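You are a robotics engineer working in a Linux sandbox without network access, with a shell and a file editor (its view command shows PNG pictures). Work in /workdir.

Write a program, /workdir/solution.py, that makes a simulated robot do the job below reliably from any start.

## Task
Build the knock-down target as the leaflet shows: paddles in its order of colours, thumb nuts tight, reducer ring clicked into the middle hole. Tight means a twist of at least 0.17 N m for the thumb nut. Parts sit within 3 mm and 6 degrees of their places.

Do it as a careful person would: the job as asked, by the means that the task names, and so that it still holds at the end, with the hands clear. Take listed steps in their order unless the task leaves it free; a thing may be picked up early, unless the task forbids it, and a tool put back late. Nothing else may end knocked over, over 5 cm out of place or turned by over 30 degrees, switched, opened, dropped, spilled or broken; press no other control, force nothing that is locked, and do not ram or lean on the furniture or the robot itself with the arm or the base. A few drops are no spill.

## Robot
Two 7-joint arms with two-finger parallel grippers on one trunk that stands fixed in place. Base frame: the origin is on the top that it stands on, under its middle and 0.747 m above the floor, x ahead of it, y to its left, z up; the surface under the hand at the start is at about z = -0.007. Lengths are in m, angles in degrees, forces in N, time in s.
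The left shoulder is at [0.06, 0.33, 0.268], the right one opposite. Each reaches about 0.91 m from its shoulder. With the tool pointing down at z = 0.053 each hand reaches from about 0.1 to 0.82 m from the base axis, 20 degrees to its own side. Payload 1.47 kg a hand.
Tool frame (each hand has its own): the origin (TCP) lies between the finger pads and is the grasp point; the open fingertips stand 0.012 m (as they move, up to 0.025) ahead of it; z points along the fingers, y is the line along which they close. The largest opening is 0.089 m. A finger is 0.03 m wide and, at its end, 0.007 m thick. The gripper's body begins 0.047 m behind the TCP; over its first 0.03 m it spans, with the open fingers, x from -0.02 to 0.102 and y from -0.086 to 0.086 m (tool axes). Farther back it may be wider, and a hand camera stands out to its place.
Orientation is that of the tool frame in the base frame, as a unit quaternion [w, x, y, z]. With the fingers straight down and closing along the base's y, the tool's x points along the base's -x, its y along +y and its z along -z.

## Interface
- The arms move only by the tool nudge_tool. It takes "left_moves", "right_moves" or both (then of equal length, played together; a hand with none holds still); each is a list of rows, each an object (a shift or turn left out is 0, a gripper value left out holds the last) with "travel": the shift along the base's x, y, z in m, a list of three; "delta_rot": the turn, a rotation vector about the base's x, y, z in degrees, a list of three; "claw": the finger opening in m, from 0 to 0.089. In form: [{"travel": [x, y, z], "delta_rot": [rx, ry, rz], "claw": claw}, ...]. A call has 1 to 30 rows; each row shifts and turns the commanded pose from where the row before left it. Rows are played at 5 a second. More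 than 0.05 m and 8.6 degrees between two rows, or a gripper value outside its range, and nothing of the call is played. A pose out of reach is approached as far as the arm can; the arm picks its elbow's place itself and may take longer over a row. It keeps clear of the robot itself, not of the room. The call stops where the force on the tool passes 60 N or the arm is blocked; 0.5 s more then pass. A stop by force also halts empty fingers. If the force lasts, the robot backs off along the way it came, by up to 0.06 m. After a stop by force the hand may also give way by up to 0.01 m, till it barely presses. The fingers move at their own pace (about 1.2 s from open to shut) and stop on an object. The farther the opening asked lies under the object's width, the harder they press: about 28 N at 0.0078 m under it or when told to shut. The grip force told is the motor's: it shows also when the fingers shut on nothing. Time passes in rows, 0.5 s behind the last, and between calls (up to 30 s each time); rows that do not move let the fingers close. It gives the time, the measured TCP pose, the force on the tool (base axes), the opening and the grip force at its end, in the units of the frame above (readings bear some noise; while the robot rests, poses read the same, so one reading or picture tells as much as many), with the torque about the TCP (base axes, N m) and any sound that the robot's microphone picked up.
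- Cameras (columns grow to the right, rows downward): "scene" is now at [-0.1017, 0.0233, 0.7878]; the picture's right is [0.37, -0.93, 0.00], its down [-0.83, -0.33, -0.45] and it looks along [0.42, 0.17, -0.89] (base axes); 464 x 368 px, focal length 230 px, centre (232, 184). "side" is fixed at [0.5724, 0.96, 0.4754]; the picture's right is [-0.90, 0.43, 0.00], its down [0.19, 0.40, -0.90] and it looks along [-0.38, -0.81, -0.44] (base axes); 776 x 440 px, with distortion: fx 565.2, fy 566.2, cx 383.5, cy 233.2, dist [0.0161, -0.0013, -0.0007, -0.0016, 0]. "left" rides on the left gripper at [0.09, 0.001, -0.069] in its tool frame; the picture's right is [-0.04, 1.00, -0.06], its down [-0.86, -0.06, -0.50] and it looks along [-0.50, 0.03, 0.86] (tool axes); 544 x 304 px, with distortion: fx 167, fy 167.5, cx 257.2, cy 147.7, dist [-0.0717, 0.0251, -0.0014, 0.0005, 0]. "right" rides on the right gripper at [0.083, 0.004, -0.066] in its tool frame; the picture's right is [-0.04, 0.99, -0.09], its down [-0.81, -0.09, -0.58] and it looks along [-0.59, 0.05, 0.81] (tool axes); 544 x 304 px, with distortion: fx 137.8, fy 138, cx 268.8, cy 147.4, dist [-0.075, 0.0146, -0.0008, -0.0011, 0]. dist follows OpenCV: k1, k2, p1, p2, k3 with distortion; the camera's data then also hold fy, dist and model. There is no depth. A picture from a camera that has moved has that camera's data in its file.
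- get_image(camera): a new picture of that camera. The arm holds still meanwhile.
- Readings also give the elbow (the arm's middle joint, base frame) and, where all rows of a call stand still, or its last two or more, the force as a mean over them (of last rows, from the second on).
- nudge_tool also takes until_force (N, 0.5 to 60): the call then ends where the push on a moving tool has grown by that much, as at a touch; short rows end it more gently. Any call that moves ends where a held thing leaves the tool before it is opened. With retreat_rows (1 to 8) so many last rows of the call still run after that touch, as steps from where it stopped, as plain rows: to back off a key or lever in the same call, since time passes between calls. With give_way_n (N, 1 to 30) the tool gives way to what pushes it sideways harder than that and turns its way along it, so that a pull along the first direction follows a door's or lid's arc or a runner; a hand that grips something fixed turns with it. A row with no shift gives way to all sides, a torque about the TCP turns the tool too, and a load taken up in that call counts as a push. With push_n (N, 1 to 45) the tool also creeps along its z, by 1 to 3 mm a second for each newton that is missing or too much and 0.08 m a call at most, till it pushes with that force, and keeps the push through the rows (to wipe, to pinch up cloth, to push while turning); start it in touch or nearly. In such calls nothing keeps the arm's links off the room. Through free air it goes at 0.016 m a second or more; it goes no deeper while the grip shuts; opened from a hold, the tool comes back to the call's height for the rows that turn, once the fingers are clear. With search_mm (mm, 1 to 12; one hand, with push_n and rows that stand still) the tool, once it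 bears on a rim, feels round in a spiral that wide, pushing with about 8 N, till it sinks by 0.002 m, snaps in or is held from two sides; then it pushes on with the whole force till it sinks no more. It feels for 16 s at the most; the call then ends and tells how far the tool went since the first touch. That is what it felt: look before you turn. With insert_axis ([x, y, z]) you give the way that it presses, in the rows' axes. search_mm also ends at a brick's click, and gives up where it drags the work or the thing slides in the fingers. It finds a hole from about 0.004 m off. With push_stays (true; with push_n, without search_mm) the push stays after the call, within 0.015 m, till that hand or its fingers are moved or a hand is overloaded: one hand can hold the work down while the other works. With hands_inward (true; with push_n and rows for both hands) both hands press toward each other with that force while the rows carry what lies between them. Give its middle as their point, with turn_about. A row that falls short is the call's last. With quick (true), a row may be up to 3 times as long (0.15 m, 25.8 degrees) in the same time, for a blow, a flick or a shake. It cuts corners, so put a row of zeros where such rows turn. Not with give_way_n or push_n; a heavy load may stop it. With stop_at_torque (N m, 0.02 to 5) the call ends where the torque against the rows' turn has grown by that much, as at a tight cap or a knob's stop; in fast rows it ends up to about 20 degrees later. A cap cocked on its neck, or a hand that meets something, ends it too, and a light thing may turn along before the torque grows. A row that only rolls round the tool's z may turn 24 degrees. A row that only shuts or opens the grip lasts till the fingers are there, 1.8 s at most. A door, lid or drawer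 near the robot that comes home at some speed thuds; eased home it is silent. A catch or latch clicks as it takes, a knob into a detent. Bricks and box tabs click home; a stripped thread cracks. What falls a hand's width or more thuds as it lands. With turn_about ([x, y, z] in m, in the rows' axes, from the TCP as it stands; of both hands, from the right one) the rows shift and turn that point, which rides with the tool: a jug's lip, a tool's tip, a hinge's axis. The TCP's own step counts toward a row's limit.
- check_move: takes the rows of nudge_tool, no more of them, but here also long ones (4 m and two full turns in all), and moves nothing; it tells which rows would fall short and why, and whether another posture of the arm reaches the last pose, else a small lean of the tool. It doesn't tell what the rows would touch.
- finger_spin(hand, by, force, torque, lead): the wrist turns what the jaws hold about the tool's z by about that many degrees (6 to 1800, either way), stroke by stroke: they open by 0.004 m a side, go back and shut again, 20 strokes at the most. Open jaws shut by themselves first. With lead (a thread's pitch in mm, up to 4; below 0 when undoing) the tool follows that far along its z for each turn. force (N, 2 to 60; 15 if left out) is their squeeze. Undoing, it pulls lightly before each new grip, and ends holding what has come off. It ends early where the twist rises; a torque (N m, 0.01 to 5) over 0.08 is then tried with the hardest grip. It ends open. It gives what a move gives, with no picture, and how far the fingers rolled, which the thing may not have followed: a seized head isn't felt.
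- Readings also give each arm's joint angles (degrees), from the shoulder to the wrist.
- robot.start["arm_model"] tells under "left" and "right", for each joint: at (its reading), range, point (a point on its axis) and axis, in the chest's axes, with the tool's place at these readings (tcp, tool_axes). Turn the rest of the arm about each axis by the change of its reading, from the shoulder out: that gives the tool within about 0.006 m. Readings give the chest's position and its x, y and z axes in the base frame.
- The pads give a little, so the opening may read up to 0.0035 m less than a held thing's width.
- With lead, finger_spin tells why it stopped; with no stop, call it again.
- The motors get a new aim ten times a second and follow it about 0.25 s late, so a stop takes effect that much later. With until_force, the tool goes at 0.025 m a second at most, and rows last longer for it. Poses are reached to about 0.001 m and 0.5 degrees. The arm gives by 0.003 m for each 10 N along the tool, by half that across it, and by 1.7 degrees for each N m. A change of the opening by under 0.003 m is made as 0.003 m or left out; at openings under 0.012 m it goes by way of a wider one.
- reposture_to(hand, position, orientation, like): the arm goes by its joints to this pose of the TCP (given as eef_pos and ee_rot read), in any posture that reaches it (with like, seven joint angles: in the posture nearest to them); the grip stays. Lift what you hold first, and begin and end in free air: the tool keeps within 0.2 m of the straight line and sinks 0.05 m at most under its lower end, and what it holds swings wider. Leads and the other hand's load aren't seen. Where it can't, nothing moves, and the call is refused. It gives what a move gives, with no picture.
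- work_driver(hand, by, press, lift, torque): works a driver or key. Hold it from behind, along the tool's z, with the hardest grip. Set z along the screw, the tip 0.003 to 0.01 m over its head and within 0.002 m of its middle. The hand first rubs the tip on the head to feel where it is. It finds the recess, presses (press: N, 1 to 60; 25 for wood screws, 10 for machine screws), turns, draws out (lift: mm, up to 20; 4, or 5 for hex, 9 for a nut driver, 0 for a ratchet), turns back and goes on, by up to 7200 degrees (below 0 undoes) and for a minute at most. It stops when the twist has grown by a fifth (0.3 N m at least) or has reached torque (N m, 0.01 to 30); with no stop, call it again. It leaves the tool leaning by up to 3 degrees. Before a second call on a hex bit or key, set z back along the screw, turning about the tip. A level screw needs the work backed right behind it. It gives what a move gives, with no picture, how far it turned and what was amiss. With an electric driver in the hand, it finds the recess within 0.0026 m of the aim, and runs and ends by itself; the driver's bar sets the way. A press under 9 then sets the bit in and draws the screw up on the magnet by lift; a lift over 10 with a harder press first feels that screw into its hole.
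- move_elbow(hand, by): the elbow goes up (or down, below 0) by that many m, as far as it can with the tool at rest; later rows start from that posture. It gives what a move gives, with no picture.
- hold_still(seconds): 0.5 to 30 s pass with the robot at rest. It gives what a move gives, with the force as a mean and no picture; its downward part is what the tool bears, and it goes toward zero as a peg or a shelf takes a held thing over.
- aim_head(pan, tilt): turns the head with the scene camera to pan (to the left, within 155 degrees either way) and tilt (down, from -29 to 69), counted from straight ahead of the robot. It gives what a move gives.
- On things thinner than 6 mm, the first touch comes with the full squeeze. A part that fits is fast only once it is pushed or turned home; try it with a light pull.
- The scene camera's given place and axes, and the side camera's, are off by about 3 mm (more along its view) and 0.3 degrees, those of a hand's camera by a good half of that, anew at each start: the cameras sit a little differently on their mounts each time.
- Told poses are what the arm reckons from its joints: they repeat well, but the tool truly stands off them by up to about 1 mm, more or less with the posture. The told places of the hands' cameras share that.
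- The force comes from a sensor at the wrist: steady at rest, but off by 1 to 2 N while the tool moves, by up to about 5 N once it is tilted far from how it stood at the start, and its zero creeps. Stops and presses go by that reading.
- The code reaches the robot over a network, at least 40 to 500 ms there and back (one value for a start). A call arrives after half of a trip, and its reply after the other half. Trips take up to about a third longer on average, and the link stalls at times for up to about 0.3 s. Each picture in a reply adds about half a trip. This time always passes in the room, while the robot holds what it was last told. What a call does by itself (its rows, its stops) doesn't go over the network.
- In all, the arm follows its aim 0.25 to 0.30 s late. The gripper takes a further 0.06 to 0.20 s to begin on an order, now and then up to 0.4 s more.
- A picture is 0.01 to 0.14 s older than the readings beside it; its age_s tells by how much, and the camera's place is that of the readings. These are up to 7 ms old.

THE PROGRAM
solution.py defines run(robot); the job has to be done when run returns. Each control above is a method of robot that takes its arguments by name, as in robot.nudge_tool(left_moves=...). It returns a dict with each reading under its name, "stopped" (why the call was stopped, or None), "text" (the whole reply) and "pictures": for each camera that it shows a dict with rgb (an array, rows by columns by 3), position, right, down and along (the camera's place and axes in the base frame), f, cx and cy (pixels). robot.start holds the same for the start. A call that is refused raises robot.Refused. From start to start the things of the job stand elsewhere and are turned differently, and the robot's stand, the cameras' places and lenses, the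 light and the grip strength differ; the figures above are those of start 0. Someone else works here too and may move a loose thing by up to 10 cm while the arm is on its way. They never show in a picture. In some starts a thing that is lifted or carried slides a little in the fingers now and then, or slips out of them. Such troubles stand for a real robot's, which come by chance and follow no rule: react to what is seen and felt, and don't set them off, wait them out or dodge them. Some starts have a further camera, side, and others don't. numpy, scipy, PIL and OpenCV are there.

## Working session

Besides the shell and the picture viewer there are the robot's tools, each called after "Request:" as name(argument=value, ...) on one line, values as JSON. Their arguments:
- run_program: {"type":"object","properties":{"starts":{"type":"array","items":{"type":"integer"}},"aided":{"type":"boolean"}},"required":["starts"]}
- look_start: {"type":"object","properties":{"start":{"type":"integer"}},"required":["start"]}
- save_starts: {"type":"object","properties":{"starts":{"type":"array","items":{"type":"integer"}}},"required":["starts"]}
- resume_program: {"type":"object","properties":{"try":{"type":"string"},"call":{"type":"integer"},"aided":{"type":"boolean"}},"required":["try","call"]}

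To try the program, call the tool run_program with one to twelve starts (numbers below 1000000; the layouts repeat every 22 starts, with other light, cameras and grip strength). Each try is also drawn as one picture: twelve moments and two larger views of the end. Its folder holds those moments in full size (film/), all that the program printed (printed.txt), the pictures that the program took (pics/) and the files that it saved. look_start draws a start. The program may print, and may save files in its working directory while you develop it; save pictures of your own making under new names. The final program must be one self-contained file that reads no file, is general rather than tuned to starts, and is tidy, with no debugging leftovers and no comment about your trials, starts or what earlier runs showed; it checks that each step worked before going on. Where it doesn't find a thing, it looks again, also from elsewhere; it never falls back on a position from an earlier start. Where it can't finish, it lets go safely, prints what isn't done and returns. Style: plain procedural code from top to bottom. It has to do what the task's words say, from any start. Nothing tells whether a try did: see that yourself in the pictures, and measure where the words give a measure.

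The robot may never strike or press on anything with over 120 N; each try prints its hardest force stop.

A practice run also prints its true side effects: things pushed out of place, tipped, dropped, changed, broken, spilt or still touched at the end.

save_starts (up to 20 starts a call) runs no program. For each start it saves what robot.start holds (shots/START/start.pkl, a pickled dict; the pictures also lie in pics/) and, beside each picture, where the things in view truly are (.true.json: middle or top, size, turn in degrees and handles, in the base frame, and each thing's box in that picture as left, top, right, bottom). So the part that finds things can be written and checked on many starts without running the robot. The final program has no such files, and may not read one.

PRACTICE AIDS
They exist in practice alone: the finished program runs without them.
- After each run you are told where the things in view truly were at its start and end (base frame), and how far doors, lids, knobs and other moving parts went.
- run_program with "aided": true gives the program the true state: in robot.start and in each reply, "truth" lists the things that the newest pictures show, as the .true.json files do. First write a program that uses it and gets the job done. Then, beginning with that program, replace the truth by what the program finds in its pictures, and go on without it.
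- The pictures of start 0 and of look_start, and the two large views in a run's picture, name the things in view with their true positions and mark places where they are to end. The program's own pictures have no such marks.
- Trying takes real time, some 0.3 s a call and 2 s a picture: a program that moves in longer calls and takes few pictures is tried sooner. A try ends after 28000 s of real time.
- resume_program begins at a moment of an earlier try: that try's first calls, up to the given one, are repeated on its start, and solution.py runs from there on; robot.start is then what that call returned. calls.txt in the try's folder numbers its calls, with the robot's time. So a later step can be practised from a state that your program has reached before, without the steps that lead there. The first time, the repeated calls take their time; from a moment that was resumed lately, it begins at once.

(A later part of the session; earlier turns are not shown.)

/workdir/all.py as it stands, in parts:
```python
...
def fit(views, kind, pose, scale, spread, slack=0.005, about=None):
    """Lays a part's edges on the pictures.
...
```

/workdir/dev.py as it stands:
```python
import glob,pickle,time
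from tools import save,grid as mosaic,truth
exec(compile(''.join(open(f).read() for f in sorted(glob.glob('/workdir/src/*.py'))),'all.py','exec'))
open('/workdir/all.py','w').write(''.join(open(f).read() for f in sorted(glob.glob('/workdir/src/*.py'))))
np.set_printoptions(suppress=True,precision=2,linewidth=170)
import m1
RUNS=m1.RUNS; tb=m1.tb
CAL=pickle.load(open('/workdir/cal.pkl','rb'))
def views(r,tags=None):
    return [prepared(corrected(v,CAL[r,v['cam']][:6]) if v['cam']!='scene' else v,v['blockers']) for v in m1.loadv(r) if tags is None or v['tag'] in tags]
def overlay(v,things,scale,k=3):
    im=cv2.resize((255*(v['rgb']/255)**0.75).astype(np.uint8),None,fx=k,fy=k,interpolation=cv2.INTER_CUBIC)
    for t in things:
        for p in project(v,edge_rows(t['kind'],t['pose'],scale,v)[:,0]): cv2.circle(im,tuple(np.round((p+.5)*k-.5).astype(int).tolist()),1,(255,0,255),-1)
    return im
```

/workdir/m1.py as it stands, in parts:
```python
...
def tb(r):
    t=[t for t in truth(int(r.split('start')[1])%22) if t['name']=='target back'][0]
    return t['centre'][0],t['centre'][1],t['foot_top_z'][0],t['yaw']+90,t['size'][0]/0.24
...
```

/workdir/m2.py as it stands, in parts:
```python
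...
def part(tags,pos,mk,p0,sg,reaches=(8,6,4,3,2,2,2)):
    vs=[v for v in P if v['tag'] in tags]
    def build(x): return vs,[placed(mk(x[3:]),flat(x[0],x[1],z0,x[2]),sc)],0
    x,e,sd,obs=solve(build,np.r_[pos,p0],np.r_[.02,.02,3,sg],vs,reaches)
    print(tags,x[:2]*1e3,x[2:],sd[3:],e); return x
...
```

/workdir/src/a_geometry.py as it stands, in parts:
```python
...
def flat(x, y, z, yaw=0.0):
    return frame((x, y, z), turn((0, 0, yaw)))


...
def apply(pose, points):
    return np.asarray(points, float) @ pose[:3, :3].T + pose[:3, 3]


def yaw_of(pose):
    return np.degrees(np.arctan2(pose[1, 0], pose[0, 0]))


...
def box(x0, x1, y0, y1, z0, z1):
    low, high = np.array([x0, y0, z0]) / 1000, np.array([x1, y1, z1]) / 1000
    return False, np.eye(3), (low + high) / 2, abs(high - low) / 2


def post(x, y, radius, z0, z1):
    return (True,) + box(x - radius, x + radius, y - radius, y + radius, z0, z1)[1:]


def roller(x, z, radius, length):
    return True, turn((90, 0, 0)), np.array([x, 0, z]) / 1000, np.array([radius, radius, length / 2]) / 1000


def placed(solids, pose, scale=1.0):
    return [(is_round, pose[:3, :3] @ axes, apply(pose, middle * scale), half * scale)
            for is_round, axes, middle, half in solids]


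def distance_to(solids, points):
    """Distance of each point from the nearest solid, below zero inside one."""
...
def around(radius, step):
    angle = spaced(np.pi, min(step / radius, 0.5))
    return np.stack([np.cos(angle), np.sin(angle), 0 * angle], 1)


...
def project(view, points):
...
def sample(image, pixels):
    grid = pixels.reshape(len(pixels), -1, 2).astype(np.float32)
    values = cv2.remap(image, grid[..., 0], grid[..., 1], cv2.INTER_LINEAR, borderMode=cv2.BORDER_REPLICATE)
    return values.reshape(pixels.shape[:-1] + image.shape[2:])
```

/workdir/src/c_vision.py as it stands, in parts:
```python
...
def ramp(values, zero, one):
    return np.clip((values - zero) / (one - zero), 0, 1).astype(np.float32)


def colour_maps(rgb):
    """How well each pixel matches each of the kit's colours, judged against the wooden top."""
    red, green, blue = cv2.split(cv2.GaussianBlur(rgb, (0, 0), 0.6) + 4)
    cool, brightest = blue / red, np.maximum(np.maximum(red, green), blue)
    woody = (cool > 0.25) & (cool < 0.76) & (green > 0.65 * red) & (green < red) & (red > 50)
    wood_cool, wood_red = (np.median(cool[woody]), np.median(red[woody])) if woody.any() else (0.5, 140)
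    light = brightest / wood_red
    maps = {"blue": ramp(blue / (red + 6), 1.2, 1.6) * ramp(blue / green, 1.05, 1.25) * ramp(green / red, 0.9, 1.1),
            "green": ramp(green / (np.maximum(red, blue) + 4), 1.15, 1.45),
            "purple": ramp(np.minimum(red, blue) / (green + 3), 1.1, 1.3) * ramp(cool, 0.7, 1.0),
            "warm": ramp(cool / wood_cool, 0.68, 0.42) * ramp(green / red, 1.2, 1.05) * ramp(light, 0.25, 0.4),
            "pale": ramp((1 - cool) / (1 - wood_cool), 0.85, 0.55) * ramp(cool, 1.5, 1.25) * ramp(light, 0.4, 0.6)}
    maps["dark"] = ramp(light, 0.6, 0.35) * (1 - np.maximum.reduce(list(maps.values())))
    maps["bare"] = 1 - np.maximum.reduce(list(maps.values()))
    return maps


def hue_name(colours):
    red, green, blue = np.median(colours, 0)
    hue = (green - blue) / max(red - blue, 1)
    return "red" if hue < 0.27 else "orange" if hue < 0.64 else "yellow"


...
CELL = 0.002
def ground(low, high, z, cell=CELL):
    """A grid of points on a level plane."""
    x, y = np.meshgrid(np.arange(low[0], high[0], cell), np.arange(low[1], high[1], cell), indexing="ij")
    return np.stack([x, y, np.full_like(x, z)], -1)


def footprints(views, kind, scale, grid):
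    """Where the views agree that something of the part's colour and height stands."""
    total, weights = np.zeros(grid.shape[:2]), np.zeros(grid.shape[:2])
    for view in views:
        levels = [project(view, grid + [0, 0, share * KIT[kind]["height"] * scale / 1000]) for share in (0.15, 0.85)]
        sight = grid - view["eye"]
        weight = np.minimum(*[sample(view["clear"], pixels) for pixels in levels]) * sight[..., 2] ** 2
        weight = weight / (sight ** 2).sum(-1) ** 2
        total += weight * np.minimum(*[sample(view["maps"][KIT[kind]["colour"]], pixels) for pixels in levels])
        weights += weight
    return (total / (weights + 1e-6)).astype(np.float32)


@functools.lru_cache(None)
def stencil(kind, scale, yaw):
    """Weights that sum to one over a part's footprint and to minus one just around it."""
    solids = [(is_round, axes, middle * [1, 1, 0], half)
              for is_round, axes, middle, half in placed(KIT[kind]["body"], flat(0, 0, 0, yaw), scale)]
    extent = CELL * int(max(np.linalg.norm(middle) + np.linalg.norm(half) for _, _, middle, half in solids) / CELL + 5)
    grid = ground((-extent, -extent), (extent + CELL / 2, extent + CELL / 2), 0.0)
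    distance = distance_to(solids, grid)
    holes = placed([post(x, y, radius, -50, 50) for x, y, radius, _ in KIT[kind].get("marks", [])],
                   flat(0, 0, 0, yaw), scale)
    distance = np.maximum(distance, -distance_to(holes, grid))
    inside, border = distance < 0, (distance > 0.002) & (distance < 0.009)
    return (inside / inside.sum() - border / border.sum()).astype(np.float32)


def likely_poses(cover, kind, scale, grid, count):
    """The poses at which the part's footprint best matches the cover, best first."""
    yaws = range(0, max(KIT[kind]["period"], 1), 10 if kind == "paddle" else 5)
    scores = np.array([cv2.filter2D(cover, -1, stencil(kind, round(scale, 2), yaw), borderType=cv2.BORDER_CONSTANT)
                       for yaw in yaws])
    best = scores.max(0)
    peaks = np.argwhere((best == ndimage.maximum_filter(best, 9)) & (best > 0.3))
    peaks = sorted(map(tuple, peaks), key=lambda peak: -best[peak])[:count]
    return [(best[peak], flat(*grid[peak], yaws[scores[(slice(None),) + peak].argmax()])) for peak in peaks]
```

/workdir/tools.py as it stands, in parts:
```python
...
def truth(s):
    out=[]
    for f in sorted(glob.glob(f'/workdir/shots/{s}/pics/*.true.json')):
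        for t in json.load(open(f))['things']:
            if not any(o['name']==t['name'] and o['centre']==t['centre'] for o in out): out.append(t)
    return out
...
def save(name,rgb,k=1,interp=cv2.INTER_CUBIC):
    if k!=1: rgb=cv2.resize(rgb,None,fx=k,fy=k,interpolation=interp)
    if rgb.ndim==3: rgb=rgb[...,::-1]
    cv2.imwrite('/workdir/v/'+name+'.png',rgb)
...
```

View /workdir/v/a.png

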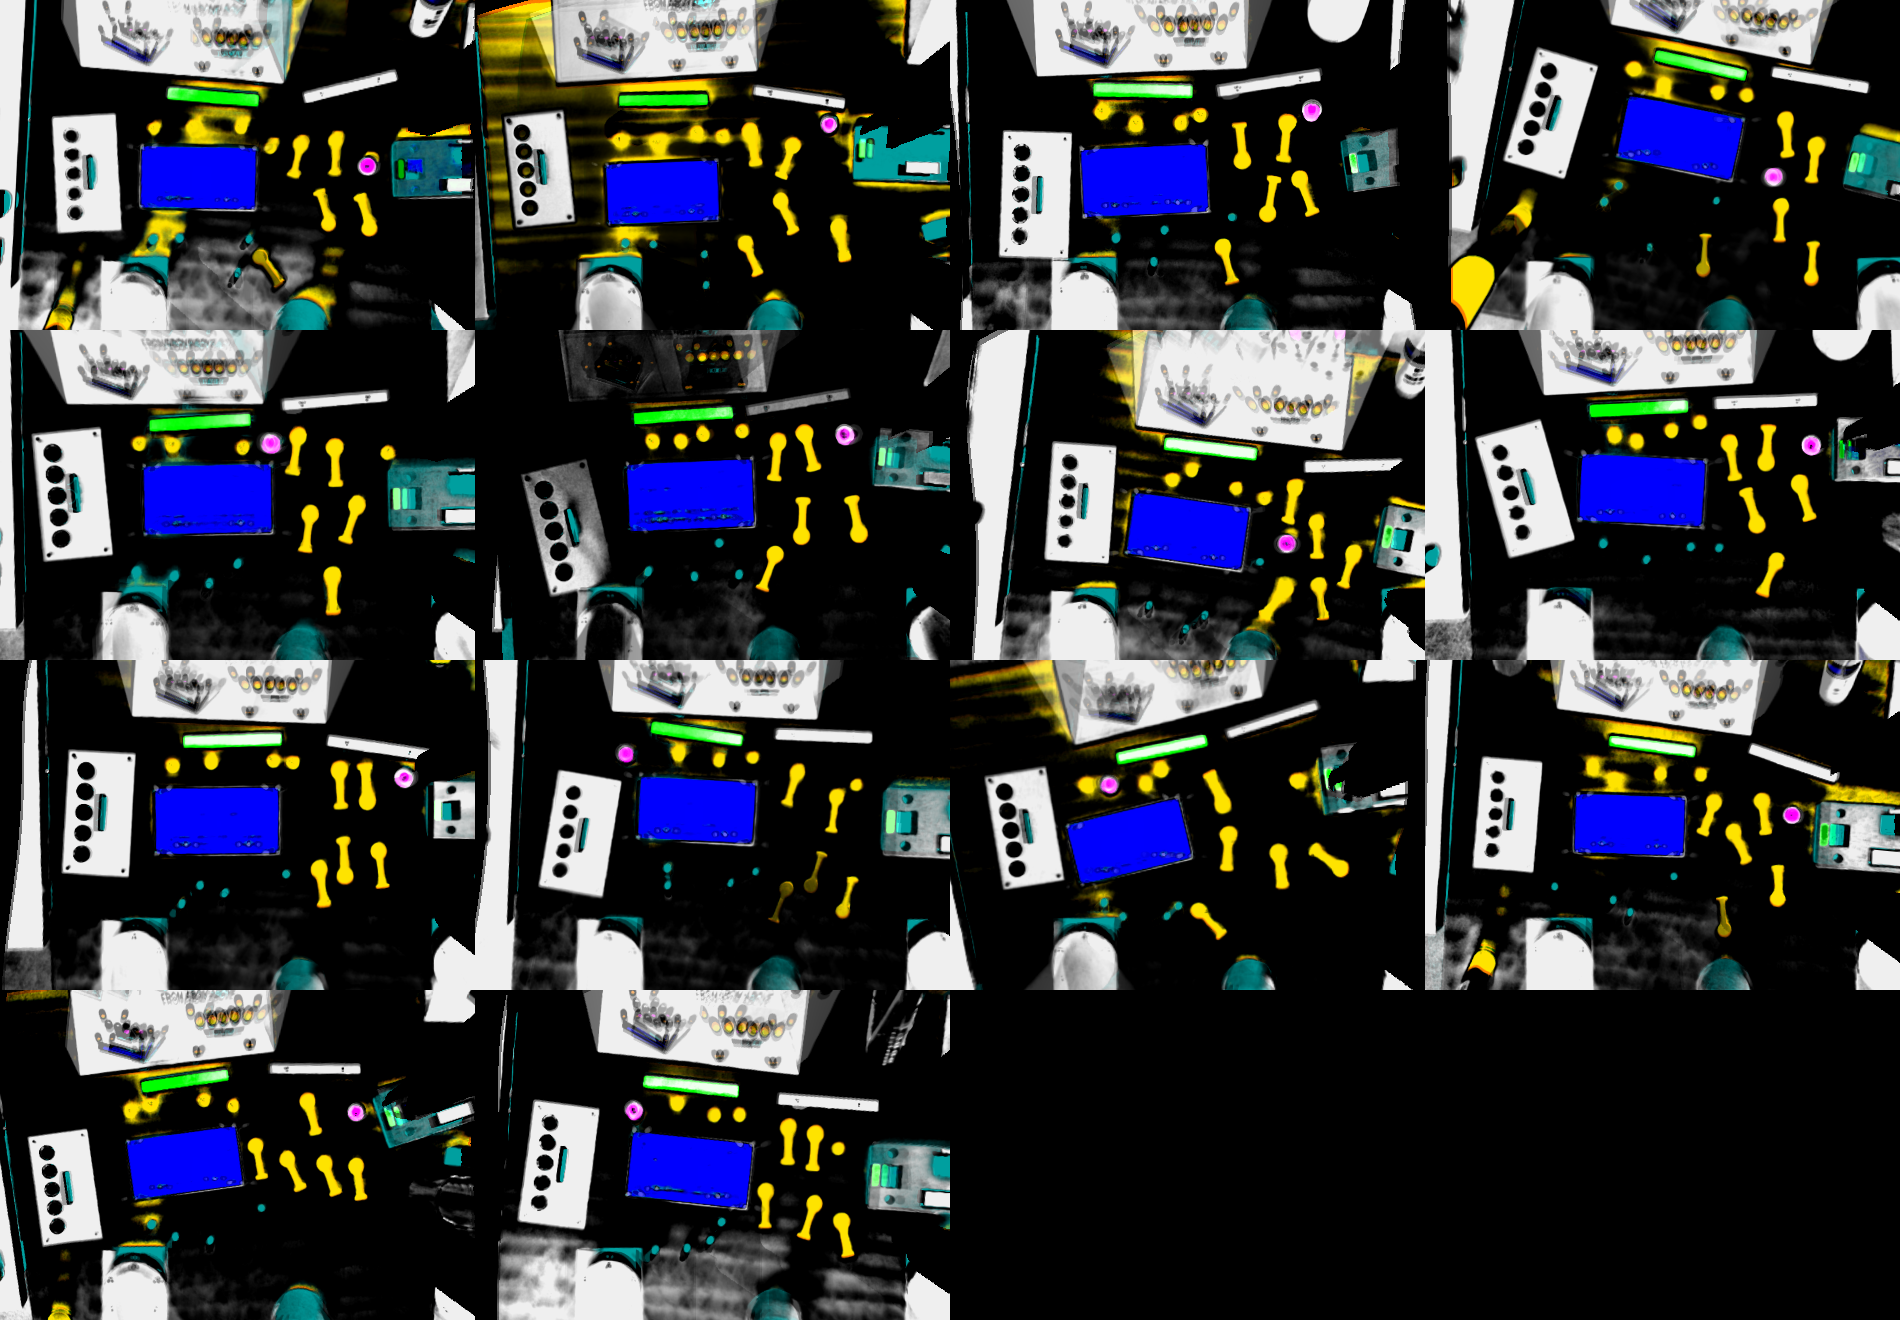

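```bash
cd /workdir && cat > t2.py <<'E'
from dev import *
ims=[]
for r in [r for r in RUNS if r.split('start')[1] in ('11','12','1','2')]:
    V=views(r,['survey','close']);t=tb(r);T=truth(int(r.split('start')[1])%22)
    h=[h for h in T if 'bar' in h['name']][0]; p=flat(*h['centre'][:2],t[2],h['yaw']+90)
    for v in (V[0],V[1],V[6]):
        f=fit([v],'bar',p,t[4],(.01,.01,0,0,0,5)); print(r,f['support'],(f['pose']-p)[:3,3]*1e3,yaw_of(f['pose'])-yaw_of(p))
        c=(project(v,p[:3,3])*3).astype(int); im=np.pad(overlay(v,[f],t[4]),((300,300),(300,300),(0,0)))
        ims.append(im[max(c[1],0):c[1]+600,c[0]+170:c[0]+430])
save('a',mosaic(ims,6))
E
python t2.py
```

```text
runs/005_start12 0.7115384615384616 [0.36 0.16 0.  ] 0.4688780739683178
runs/005_start12 0.6119402985074627 [0.57 0.33 0.  ] 0.5115294538449398
runs/005_start12 0.6261682242990654 [0.36 1.   0.  ] 0.5510966256249752
runs/010_start1 0.6710526315789473 [-0.66  0.04  0.  ] 0.034661921209972135
runs/010_start1 0.6595744680851063 [0.85 0.86 0.  ] -0.04607712456116708
runs/010_start1 0.5483870967741935 [-0.07  0.23  0.  ] -0.22496386364887577
runs/010_start11 0.6944444444444444 [-0.93 -0.46  0.  ] -0.10398976392845949
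runs/010_start11 0.6923076923076923 [-0.48  0.12  0.  ] -0.09171791334816515
runs/010_start11 0.5728155339805825 [0.03 0.19 0.  ] -0.06493780670834237
runs/010_start2 0.625 [-0.03 -0.55  0.  ] -0.32142489426012943
runs/010_start2 0.6178861788617886 [ 0.33 -0.24  0.  ] -0.4305985180404903
runs/010_start2 0.5428571428571428 [ 0.17 -0.2   0.  ] -0.5250484210943451
```

View /workdir/v/a.png

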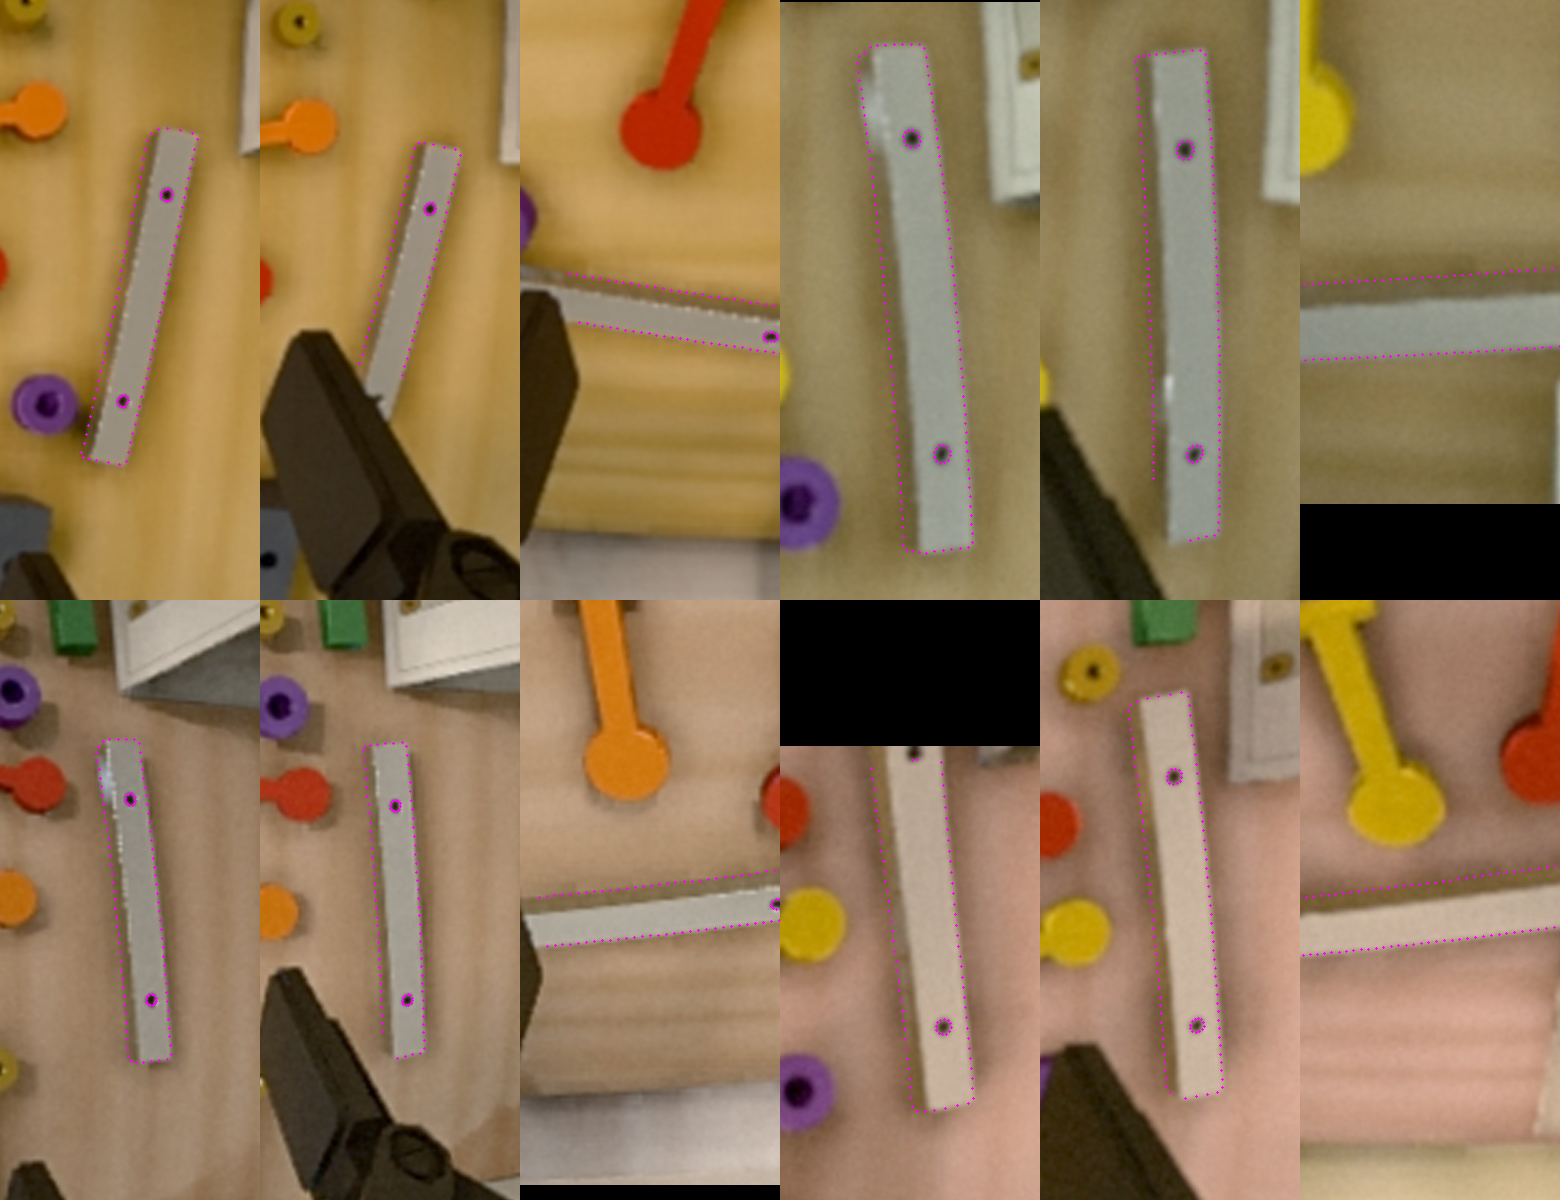

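```bash
cd /workdir && cat > src/b_kit.py <<'E'


# ---------------------------------------------------------------- the kit
# Nominal sizes in mm, from the middle of each part's underside; the kit's true scale is measured.
# body: what makes the silhouette; extras: what else is in a hand's way; marks: dark circles (x, y, radius, z);
# levels: two heights at which the colour shows; period: the turn after which the part looks the same;
# grip: where along x the fingers close, how high their tips stay, the width there, the tool's yaws on the part.

STUDS = [(53, -108), (-53, -108), (-53, 108), (53, 108)]
LANES = [80, 40, 0, -40, -80]
ANY_YAW = tuple(range(0, 360, 15))
KIT = {
    "back": {"colour": "blue", "levels": (2, 7), "period": 180,
             "body": [box(-65, 65, -120, 120, 0, 7.5), box(-51, -46, -97, 97, 4, 30)],
             "extras": [box(-51, -29, -97, 97, 0, 30.5)] + [post(-40, y, 3, 0, 40) for y in (-60, 60)]
             + [post(x, y, 3, 0, 58) for x, y in STUDS]},
    "plate": {"colour": "pale", "levels": (3, 3), "period": 360, "grip": (-8, 6, 12, (-90, 90)),
              "body": [box(-65, 65, -120, 120, 2.8, 3)],
              "extras": [box(-65, 65, -120, 120, 0, 3), box(-14, -2, -33, 33, 0, 22)],
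              "marks": [(28, y, 16.5, 3) for y in LANES]},
    "strip": {"colour": "green", "levels": (3, 11), "period": 180, "grip": (0, 4, 24, (-90, 90)),
              "body": [box(-11.9, 11.9, -94.9, 94.9, 0.8, 11.7)]},
    "bar": {"colour": "pale", "levels": (11, 11), "period": 180, "grip": (0, 2, 22, (-90, 90)),
            "body": [box(-10.8, 10.8, -96.8, 96.8, 10.8, 11)], "extras": [box(-11, 11, -97, 97, 0, 11)],
            "marks": [(0, y, 3.5, 11) for y in (-60, 60)]},
    "paddle": {"colour": "warm", "levels": (3, 9), "period": 360, "grip": (-8, 2, 12.2, (0, 180)),
               "body": [post(28.5, 0, 15.4, 0.2, 9.9), box(-39.5, 28, -5.5, 5.5, 0.2, 9.9), roller(-39.5, 5, 4.8, 26)]},
    "ring": {"colour": "purple", "levels": (9, 15), "period": 0, "grip": (0, 8.5, 33.6, ANY_YAW), "bore": 10,
             "body": [post(0, 0, 16.7, 6.5, 16), post(0, 0, 13, 0, 6.5)]},
    "nut": {"colour": "warm", "levels": (12, 16), "period": 0, "grip": (0, 4, 24.2, ANY_YAW), "bore": 5,
            "body": [post(0, 0, 11.6, 1, 15.8)]},
    "spacer": {"colour": "dark", "levels": (5, 30), "period": 0, "grip": (0, 20, 16, ANY_YAW),
               "body": [post(0, 0, 7.9, 0.5, 35.3)]},
}


def solids_of(thing, scale):
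    kind = KIT[thing["kind"]]
    return placed(kind["body"] + kind.get("extras", []), thing["pose"], scale)
E
python - <<'E'
s=open('/workdir/src/c_vision.py').read()
a=s.index('def colour_maps'); b=s.index('def hue_name')
s=s[:a]+'''def colour_maps(rgb):
    """How strongly each pixel shows each of the kit's colours, and whether it is bare wooden top."""
    red, green, blue = cv2.split(cv2.GaussianBlur(rgb, (0, 0), 0.6) + 4)
    cool, brightest = blue / red, np.maximum(np.maximum(red, green), blue)
    woody = (cool > 0.25) & (cool < 0.76) & (green > 0.65 * red) & (green < red) & (red > 50)
    wood_cool, wood_red = (np.median(cool[woody]), np.median(red[woody])) if woody.any() else (0.5, 140)
    light, level = brightest / wood_red, red + blue + wood_red
    maps = {"blue": ramp(blue / (red + 6), 1.2, 1.6) * ramp(blue / green, 1.05, 1.25) * ramp(green / red, 0.9, 1.1),
            "green": ramp(green / (np.maximum(red, blue) + 4), 1.15, 1.45),
            "purple": ramp(np.minimum(red, blue) / (green + 3), 1.1, 1.3) * ramp(cool, 0.7, 1.0)}
    plain = 1 - np.maximum.reduce(list(maps.values()))
    maps["warm"] = ramp((red - blue) / level, 0, 0.55) * 2
    maps["pale"] = ramp(blue / level, 0.12, 0.42) * 2.5 * plain
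    maps["dark"] = ramp(light, 0.8, 0.25) * plain
    maps["bare"] = ramp((1 - cool) / (1 - wood_cool), 0.45, 0.65) * ramp(light, 0.25, 0.4) * plain
    return maps


'''+s[b:]
s=s.replace('''levels = [project(view, grid + [0, 0, share * KIT[kind]["height"] * scale / 1000]) for share in (0.15, 0.85)]''','''levels = [project(view, grid + [0, 0, level * scale / 1000]) for level in KIT[kind]["levels"]]''')
s=s.replace('''    return (total / (weights + 1e-6)).astype(np.float32)''','''    return (total / (weights + 1e-6)).astype(np.float32), (weights > 0.5).astype(np.float32)''').replace('''"""Where the views agree that something of the part's colour and height stands."""''','''"""Where the views agree that something of the part's colour and height stands, and where they see at all."""''')
a=s.index('@functools.lru_cache')
s=s[:a]+'''@functools.lru_cache(None)
def stencils(kind, scale, yaw):
    """Weights that average over a part's footprint, and over a band just around it."""
    solids = [(is_round, axes, middle * [1, 1, 0], half)
              for is_round, axes, middle, half in placed(KIT[kind]["body"], flat(0, 0, 0, yaw), scale)]
    extent = CELL * int(max(np.linalg.norm(middle) + np.linalg.norm(half) for _, _, middle, half in solids) / CELL + 5)
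    grid = ground((-extent, -extent), (extent + CELL / 2, extent + CELL / 2), 0.0)
    holes = [post(x, y, radius, -50, 50) for x, y, radius, _ in KIT[kind].get("marks", [])]
    distance = np.maximum(distance_to(solids, grid), -distance_to(placed(holes, flat(0, 0, 0, yaw), scale), grid))
    inside = (distance < 0) & (np.linalg.norm(grid, axis=-1) >= KIT[kind].get("bore", 0) / 1000)
    border = (distance > 0.002) & (distance < 0.008)
    return [(mask / mask.sum()).astype(np.float32) for mask in (inside, border)]


def stand_out(cover, seen, masks):
    """From 0 to 1: how evenly a footprint at each place is stronger than the band around it."""
    means, scatter, shown = [], 0.06, 1
    for mask in masks:
        share, first, second = (cv2.filter2D(seen * cover ** power, -1, mask, borderType=cv2.BORDER_CONSTANT)
                                for power in (0, 1, 2))
        share = np.maximum(share, 0.01)
        means.append(first / share)
        scatter = scatter + 2 * np.maximum(second / share - means[-1] ** 2, 0)
        shown = shown * ramp(share, 0.3, 0.75)
    contrast = means[0] - means[1]
    return shown * contrast / np.sqrt(contrast ** 2 + scatter)


def likely_poses(views, kind, scale, grid):
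    """The poses at which the part's footprint stands out, best first."""
    cover, seen = footprints(views, kind, scale, grid)
    yaws = range(0, max(KIT[kind]["period"], 1), 10 if kind == "paddle" else 4)
    scores = np.array([stand_out(cover, seen, stencils(kind, round(scale, 2), yaw)) for yaw in yaws])
    best, best_yaw = scores.max(0), np.array(yaws)[scores.argmax(0)]
    peaks = map(tuple, np.argwhere((best == ndimage.maximum_filter(best, 9)) & (best > 0.3)))
    return [(best[peak], flat(*grid[peak], best_yaw[peak])) for peak in sorted(peaks, key=lambda peak: -best[peak])]
'''
open('/workdir/src/c_vision.py','w').write(s)
E
cat > t1.py <<'E'
from dev import *
ims=[]
for r in RUNS:
    V=views(r,['survey']);t=tb(r);T=truth(int(r.split('start')[1])%22);t0=time.time()
    g=ground((0,-.35),(.66,.6),t[2]); found=[]
    out=r[9:]
    for kind in KIT:
        good=[];bad=[];n=0
        for s,p in likely_poses(V,kind,t[4],g):
            if any(distance_to(solids_of(f,t[4]),p[:3,3]+[0,0,.003])<.006 for f in found): continue
            n+=1; N={'paddle':5,'nut':4,'spacer':4}.get(kind,1)
            if n>N+(2 if N>1 else 1): break
            f=fit([v for v in V if np.linalg.norm(v['eye']-p[:3,3])<.45],kind,p,t[4],(.01,.01,0,0,0,5))
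            ok=any(kind in h['name'] and np.linalg.norm(f['pose'][:2,3]-h['centre'][:2])<.003 for h in T)
            if n<=N: found.append(f)
            (good if ok else bad).append('%d/%d'%(s*100,f['support']*100))
        out+=' |'+kind+' '+' '.join(good)+(' ('+' '.join(bad)+')' if bad else '')
    print(out,round(time.time()-t0,1))
E
python t1.py
```

```text
start0 |back 91/90 |plate 76/95 (41/9) |strip 95/99 |bar 89/97 (66/30) |paddle 86/77 86/82 85/75 84/83 83/67 (60/31 59/29) |ring  (89/95) |nut 85/77 80/93 76/58 (76/79 59/33 57/0) |spacer 89/100 86/75 82/100 69/100 (70/75 61/33) 11.2
start12 |back 91/95 |plate 85/94 (49/8) |strip 92/97 |bar 95/98 (60/42) |paddle 87/76 87/78 85/79 85/94 85/66 (58/42 58/31) |ring  (84/90) |nut 73/58 71/74 71/55 (71/73 58/0 57/37) |spacer 93/100 92/100 89/100 82/100 (65/35 62/50) 10.4
start1 |back 93/75 |plate 81/76 (52/26) |strip 93/94 |bar 91/74 (53/33) |paddle 94/55 91/81 89/64 87/66 86/53 (58/33 56/20) |ring  (95/84) |nut 90/64 89/75 89/72 (91/65 55/11 54/13) |spacer 92/78 91/76 90/74 87/100 (67/13 60/54) 10.7
start10 |back 90/95 |plate 76/89 (48/4) |strip 90/98 |bar 90/96 (57/46) |paddle 88/77 87/78 87/70 86/83 82/87 (58/31 58/23) |ring  (88/94) |nut 87/69 87/60 87/75 (88/70 55/47 53/18) |spacer 90/90 90/100 90/100 87/88 (66/19 62/5) 11.6
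start11 |back 90/91 |plate 72/96 (36/7) |strip 90/98 |bar 91/96 (61/43) |paddle 90/88 90/83 89/73 89/78 86/63 (57/44 54/34) |ring  (94/95) |nut 85/84 85/81 84/67 (85/88 48/29 44/26) |spacer 90/82 89/93 80/87 69/96 (66/30 65/25) 10.7
start2 |back 89/93 |plate 59/84 (46/12) |strip 88/94 |bar 86/99 (53/34) |paddle 91/69 91/72 90/75 87/67 86/86 (54/31 53/12) |ring  (92/84) |nut 90/68 88/81 88/76 (90/80 44/18 44/11) |spacer 92/96 91/100 90/100 88/100 (77/41 69/33) 11.0
start3 |back 91/92 |plate 82/97 (48/13) |strip 94/99 (32/23) |bar 92/100 (56/37) |paddle 88/82 88/89 87/78 86/70 85/79 (59/35 59/31) |ring  (90/84 45/0) |nut 87/70 87/85 86/68 (86/80 59/22 57/25) |spacer 92/98 90/80 89/86 89/97 (69/28 62/26) 11.9
start30 |back 93/93 |plate 74/98 (52/18) |strip 91/100 |bar 88/99 (52/39) |paddle 91/85 90/67 88/81 87/63 86/69 (57/17 55/12) |ring  (95/97) |nut 89/78 88/52 88/66 (89/76 61/18 52/22) |spacer 93/98 93/100 92/100 92/100 (85/31 70/19) 10.9
start37 |back 89/95 |plate 76/95 (48/11) |strip 89/99 |bar 93/98 (60/39) |paddle 88/72 87/67 87/65 87/91 85/82 (57/32 57/25) |ring  (91/84) |nut 87/84 87/89 85/84 (86/86 53/45 51/22) |spacer 90/100 89/88 88/86 88/97 (69/55 68/66) 9.2
start4 |back 88/90 |plate 80/94 (53/24) |strip 93/98 (31/13) |bar 87/95 (56/15) |paddle 86/74 85/69 83/80 82/74 79/88 (59/26 54/13) |ring  (84/92) |nut 84/67 84/78 80/74 (85/71 59/31 55/19) |spacer 89/88 88/100 88/72 85/73 (72/44 70/20) 11.3
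start5 |back 90/97 |plate 83/97 (46/5) |strip 95/98 |bar 87/96 (59/41) |paddle 86/64 86/73 86/74 85/76 83/87 (59/25 56/26) |ring  (88/96) |nut 86/75 85/70 85/66 (85/81 53/0 49/17) |spacer 89/86 86/88 85/100 84/76 (68/22 66/34) 10.4
start6 |back 90/93 |plate 85/96 (47/27) |strip 93/99 |bar 93/96 (63/22) |paddle 91/69 89/59 89/74 85/68 81/95 (56/19 56/14) |ring  (94/93) |nut 86/69 85/67 83/75 (87/82 56/31 54/22) |spacer 91/100 91/100 91/100 90/88 (62/38 61/31) 9.8
start7 |back 92/95 |plate 75/93 (46/20) |strip 94/99 |bar 94/94 (70/34) |paddle 90/88 89/86 89/79 88/83 85/73 (60/33 60/32) |ring  (92/94) |nut 85/78 82/62 82/63 (86/86 58/33 57/28) |spacer 92/100 91/91 89/97 86/100 (66/30 66/29) 8.7
start9 |back 90/95 |plate 75/96 (42/27) |strip 89/98 |bar 94/97 (54/43) |paddle 90/70 90/73 89/78 89/79 87/69 (55/15 55/28) |ring  (95/88) |nut 89/80 89/77 88/86 (90/81 55/18 53/9) |spacer 92/100 92/100 90/94 90/100 (64/38 60/34) 10.4
```

```bash
cd /workdir
cat >> src/c_vision.py <<'E'


def bare_around(views, pose, radius):
    """The share of a circle around the pose where bare top shows."""
    circle = pose[:3, 3] + radius * around(1, 0.3)
    return max(sample(view["maps"]["bare"] * view["clear"], project(view, circle)).mean() for view in views)


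def find_parts(views, kind, scale, grid, others):
    """The parts of one kind that stand on the grid's plane, clear of the others; the surest first."""
    found = []
    for score, pose in likely_poses(views, kind, scale, grid)[:16]:
        taken = [solid for thing in others + found for solid in solids_of(thing, scale)]
        if score < 0.5 or distance_to(taken, pose[:3, 3] + [0, 0, 0.007]) < 0.005:
            continue
        ranges = np.array([np.linalg.norm(view["eye"] - pose[:3, 3]) for view in views])
        near = [view for view, away in zip(views, ranges) if away < 1.5 * ranges.min()]
        thing = fit(near, kind, pose, scale, (0.01, 0.01, 0, 0, 0, 5 if KIT[kind]["period"] else 0))
        thing["merit"] = score * thing["support"] ** 0.5
        if thing["merit"] > 0.48 and (kind != "spacer" or bare_around(near, pose, 0.02) > 0.35):
            if kind == "paddle":
                spots = apply(thing["pose"], [[x * scale / 1000, 0, 0.01] for x in range(-30, 40, 5)])
                thing["hue"] = hue_name(np.concatenate([colours_at(view, spots) for view in near]))
            found.append(thing)
    return sorted(found, key=lambda thing: -thing["merit"])


def colours_at(view, points):
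    pixels = project(view, points)
    return sample(view["rgb"], pixels)[sample(view["clear"], pixels) > 0.5]


def clutter_distances(views, grid, things, scale):
    """How far each cell lies from anything that is neither bare top nor kit, below zero inside it."""
    bare = np.max([sample(view["maps"]["bare"] * view["clear"], project(view, grid)) for view in views], 0) > 0.5
    kit = distance_to([solid for thing in things for solid in solids_of(thing, scale)], grid) < 0.012
    clutter = ndimage.binary_opening(~bare & ~kit, iterations=3)
    return CELL * (ndimage.distance_transform_edt(~clutter) - ndimage.distance_transform_edt(clutter))


# ---------------------------------------------------------------- reading the leaflet

def read_order(view):
    """The five colours in the leaflet's picture of the finished target, from the back's +y end on, or None."""
    warm = cv2.GaussianBlur(view["maps"]["warm"], (0, 0), 0.8)
    labels, count = ndimage.label(ndimage.binary_closing(view["maps"]["purple"] * view["clear"] > 0.25, iterations=2))
    discs = [(k + along, side) for k in (-2, -1, 1, 2) for along, side in ((0.15, 0), (-0.15, 0), (0, 0.15), (0, -0.15))]
    gaps = [(k, side) for k in (-2, -1, 0, 1, 2) for side in (-0.6, 0.6)] + [(k, 0) for k in (-2.5, -1.5, 1.5, 2.5)]

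    def laid_out(middle, layouts, spots):
        angle, pitch, taper = layouts.T[..., None]
        spots = np.array(spots) @ [1, 1j]
        spots = middle + np.exp(1j * angle) * pitch * spots / (1 + taper * spots.real)
        return np.stack([spots.real, spots.imag], -1)

    best, row = 0.4, None
    for label in range(1, count + 1):
        blob = np.argwhere(labels == label)[:, ::-1].astype(np.float32)
        (x, y), radius = cv2.minEnclosingCircle(blob)
        if radius > 2.5:
            layouts = np.array(list(itertools.product(np.radians(np.arange(0, 180, 2)), radius * np.arange(1.9, 3.6, 0.06),
                                                      np.arange(-0.06, 0.07, 0.02))))
            merit = (sample(warm, laid_out(x + 1j * y, layouts, discs)).min(1)
                     - sample(warm, laid_out(x + 1j * y, layouts, gaps)).mean(1))
            if merit.max() > best:
                best, row = merit.max(), (x + 1j * y, layouts[[merit.argmax()]])
    if row is None:
        return None
    order = [hue_name(sample(view["rgb"], laid_out(*row, [(k, 0)])[0])) for k in range(-2, 3)]
    above, below = (sample(view["rgb"], laid_out(*row, [(k, side) for k in (-0.5, 0, 0.5)])).mean()
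                    for side in (-0.9, 0.9))
    # With the dark handle below the row, the picture's left is the back's +y end.
    return order if below < above else order[::-1]
E
cat > t3.py <<'E'
from dev import *
import sys
ims=[]
for r in RUNS:
    t=tb(r);t0=time.time()
    print(r[9:],[''.join(c[0] for c in read_order(v) or '-') for v in views(r,['leaf'])],round(time.time()-t0,1),end=' ')
    V=views(r,['survey']);print(int(V[0]['lens'][0,0]),end=' ')
    g=ground((0,-.35),(.66,.6),t[2]); found=[]
    for kind in KIT:
        f=find_parts(V,kind,t[4],g,found); found+=f
        print('|',kind,*['%d%s'%(x['merit']*100,x.get('hue',' ')[0].strip()) for x in f],end=' ')
    print()
    d=clutter_distances(V,g,found,t[4]); im=sample(V[2]['rgb'],project(V[2],g)); im[d<0]=im[d<0]*.5+[120,0,0]; ims.append(im.astype(np.uint8)[::-1,::-1])
save('a',mosaic(ims,4),.8)
E
python t3.py
```

```text
start0 ['yoroy', 'yoroy'] 0.1 137 | back 86 | plate 75 | strip 94 | bar 88 | paddle 78o 77r 76y 74y 68o | ring 86 | nut 78 75 68 58 | spacer 89 82 74 69 
start12 ['-', 'yoroy'] 0.1 169 | back 88 | plate 83 | strip 91 | bar 94 | paddle 82r 77o 76o 75y 69y | ring 80 | nut 61 61 55 54 | spacer 93 92 89 82 
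start1 ['yoroy', 'yoroy'] 0.1 240 | back 80 | plate 71 | strip 90 | bar 78 | paddle 82r 72y 71o 70o 63y | ring 87 | nut 77 74 73 72 | spacer 87 81 80 77 
start10 ['yoroy', 'yoroy'] 0.1 154 | back 88 | plate 72 | strip 90 | bar 89 | paddle 78o 78r 78y 77o 73y | ring 85 | nut 75 74 73 69 | spacer 90 90 86 82 
start11 ['yoroy', 'yoroy'] 0.1 158 | back 86 | plate 71 | strip 89 | bar 89 | paddle 84o 82r 79y 76o 69y | ring 92 | nut 80 79 77 69 | spacer 86 81 75 68 
start2 ['-', 'yoroy'] 0.1 184 | back 87 | plate 54 | strip 85 | bar 86 | paddle 80r 78o 77y 75o 71y | ring 84 | nut 82 80 77 74 | spacer 91 91 89 88 49 
start3 ['yoroy', 'yoroy'] 0.1 162 | back 88 | plate 81 | strip 94 | bar 92 | paddle 83r 80o 77y 75o 72y | ring 83 | nut 80 77 74 72 | spacer 91 87 83 81 
start30 ['yoroy', 'yoroy'] 0.1 153 | back 90 | plate 73 | strip 91 | bar 88 | paddle 84r 79o 74y 71o 69y | ring 94 | nut 79 78 72 64 | spacer 93 92 92 92 
start37 ['-', 'yoroy'] 0.1 163 | back 86 | plate 74 | strip 89 | bar 92 | paddle 83r 77o 75o 72y 70y | ring 83 | nut 82 80 80 78 | spacer 90 87 84 82 
start4 ['-', 'yoroy'] 0.1 146 | back 84 | plate 78 | strip 92 | bar 85 | paddle 74o 74r 74y 71o 71y | ring 80 | nut 76 72 69 69 | spacer 88 84 74 71 48 
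start5 ['-', '-'] 0.0 126 | back 88 | plate 82 | strip 94 | bar 86 | paddle 78r 75o 74o 74y 69y | ring 87 | nut 77 74 71 69 | spacer 85 83 80 74 
start6 ['yoroy', 'yoroy'] 0.1 158 | back 87 | plate 84 | strip 93 | bar 91 | paddle 79r 76o 76o 70y 68y | ring 91 | nut 78 72 72 70 | spacer 91 91 91 84 
start7 ['yoroy', 'yoroy'] 0.1 172 | back 90 | plate 73 | strip 94 | bar 92 | paddle 85o 83r 81o 79y 73y | ring 89 | nut 80 76 66 65 | spacer 92 88 87 86 
start9 ['yoroy', 'yoroy'] 0.1 159 | back 88 | plate 73 | strip 88 | bar 92 | paddle 79o 79r 77y 76y 73o | ring 89 | nut 82 81 80 79 | spacer 92 92 90 88 
```

View /workdir/v/a.png

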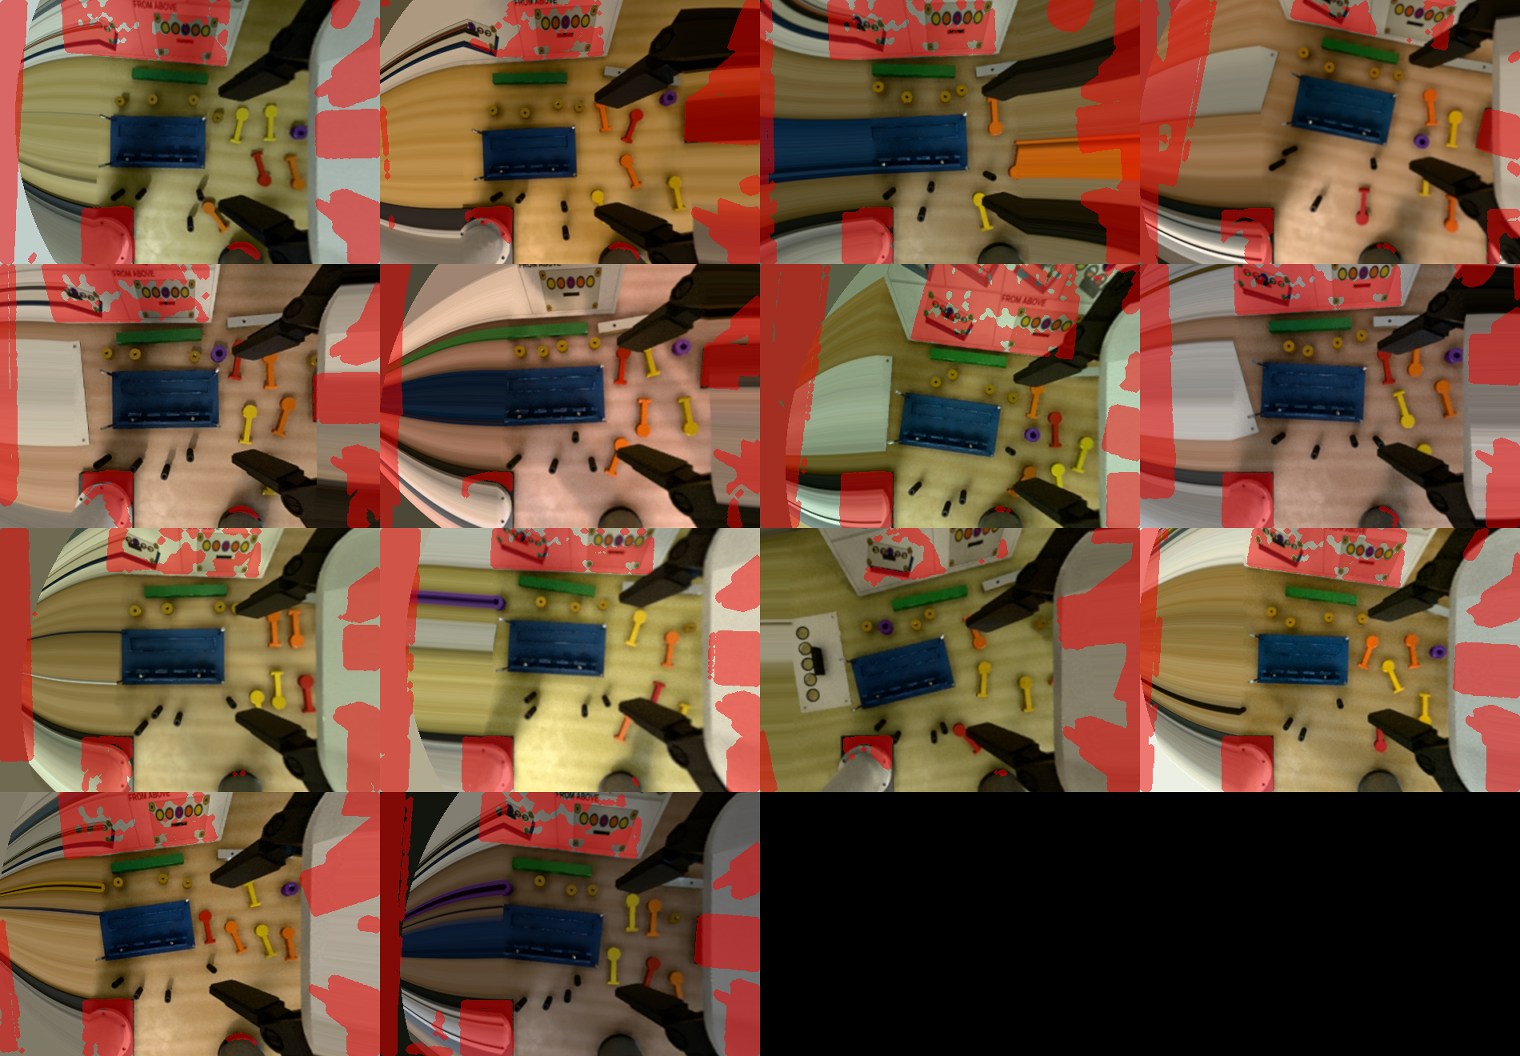

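```bash
cd /workdir && cat > t2.py <<'E'
from dev import *
ims=[]
for r in [r for r in RUNS if r.split('start')[1] in ('5','12','37')]:
    for v in views(r,['leaf'])[(1 if r.endswith('t5') else 0):][:1]:
        ims+=[v['rgb'][100:260,120:360].astype(np.uint8),(np.dstack([v['maps']['purple'],v['maps']['warm']/2,v['clear']*.3])[100:260,120:360]*255).astype(np.uint8)]
save('a',mosaic(ims,2),2.2)
E
python t2.py
```

```text
(no output)
```

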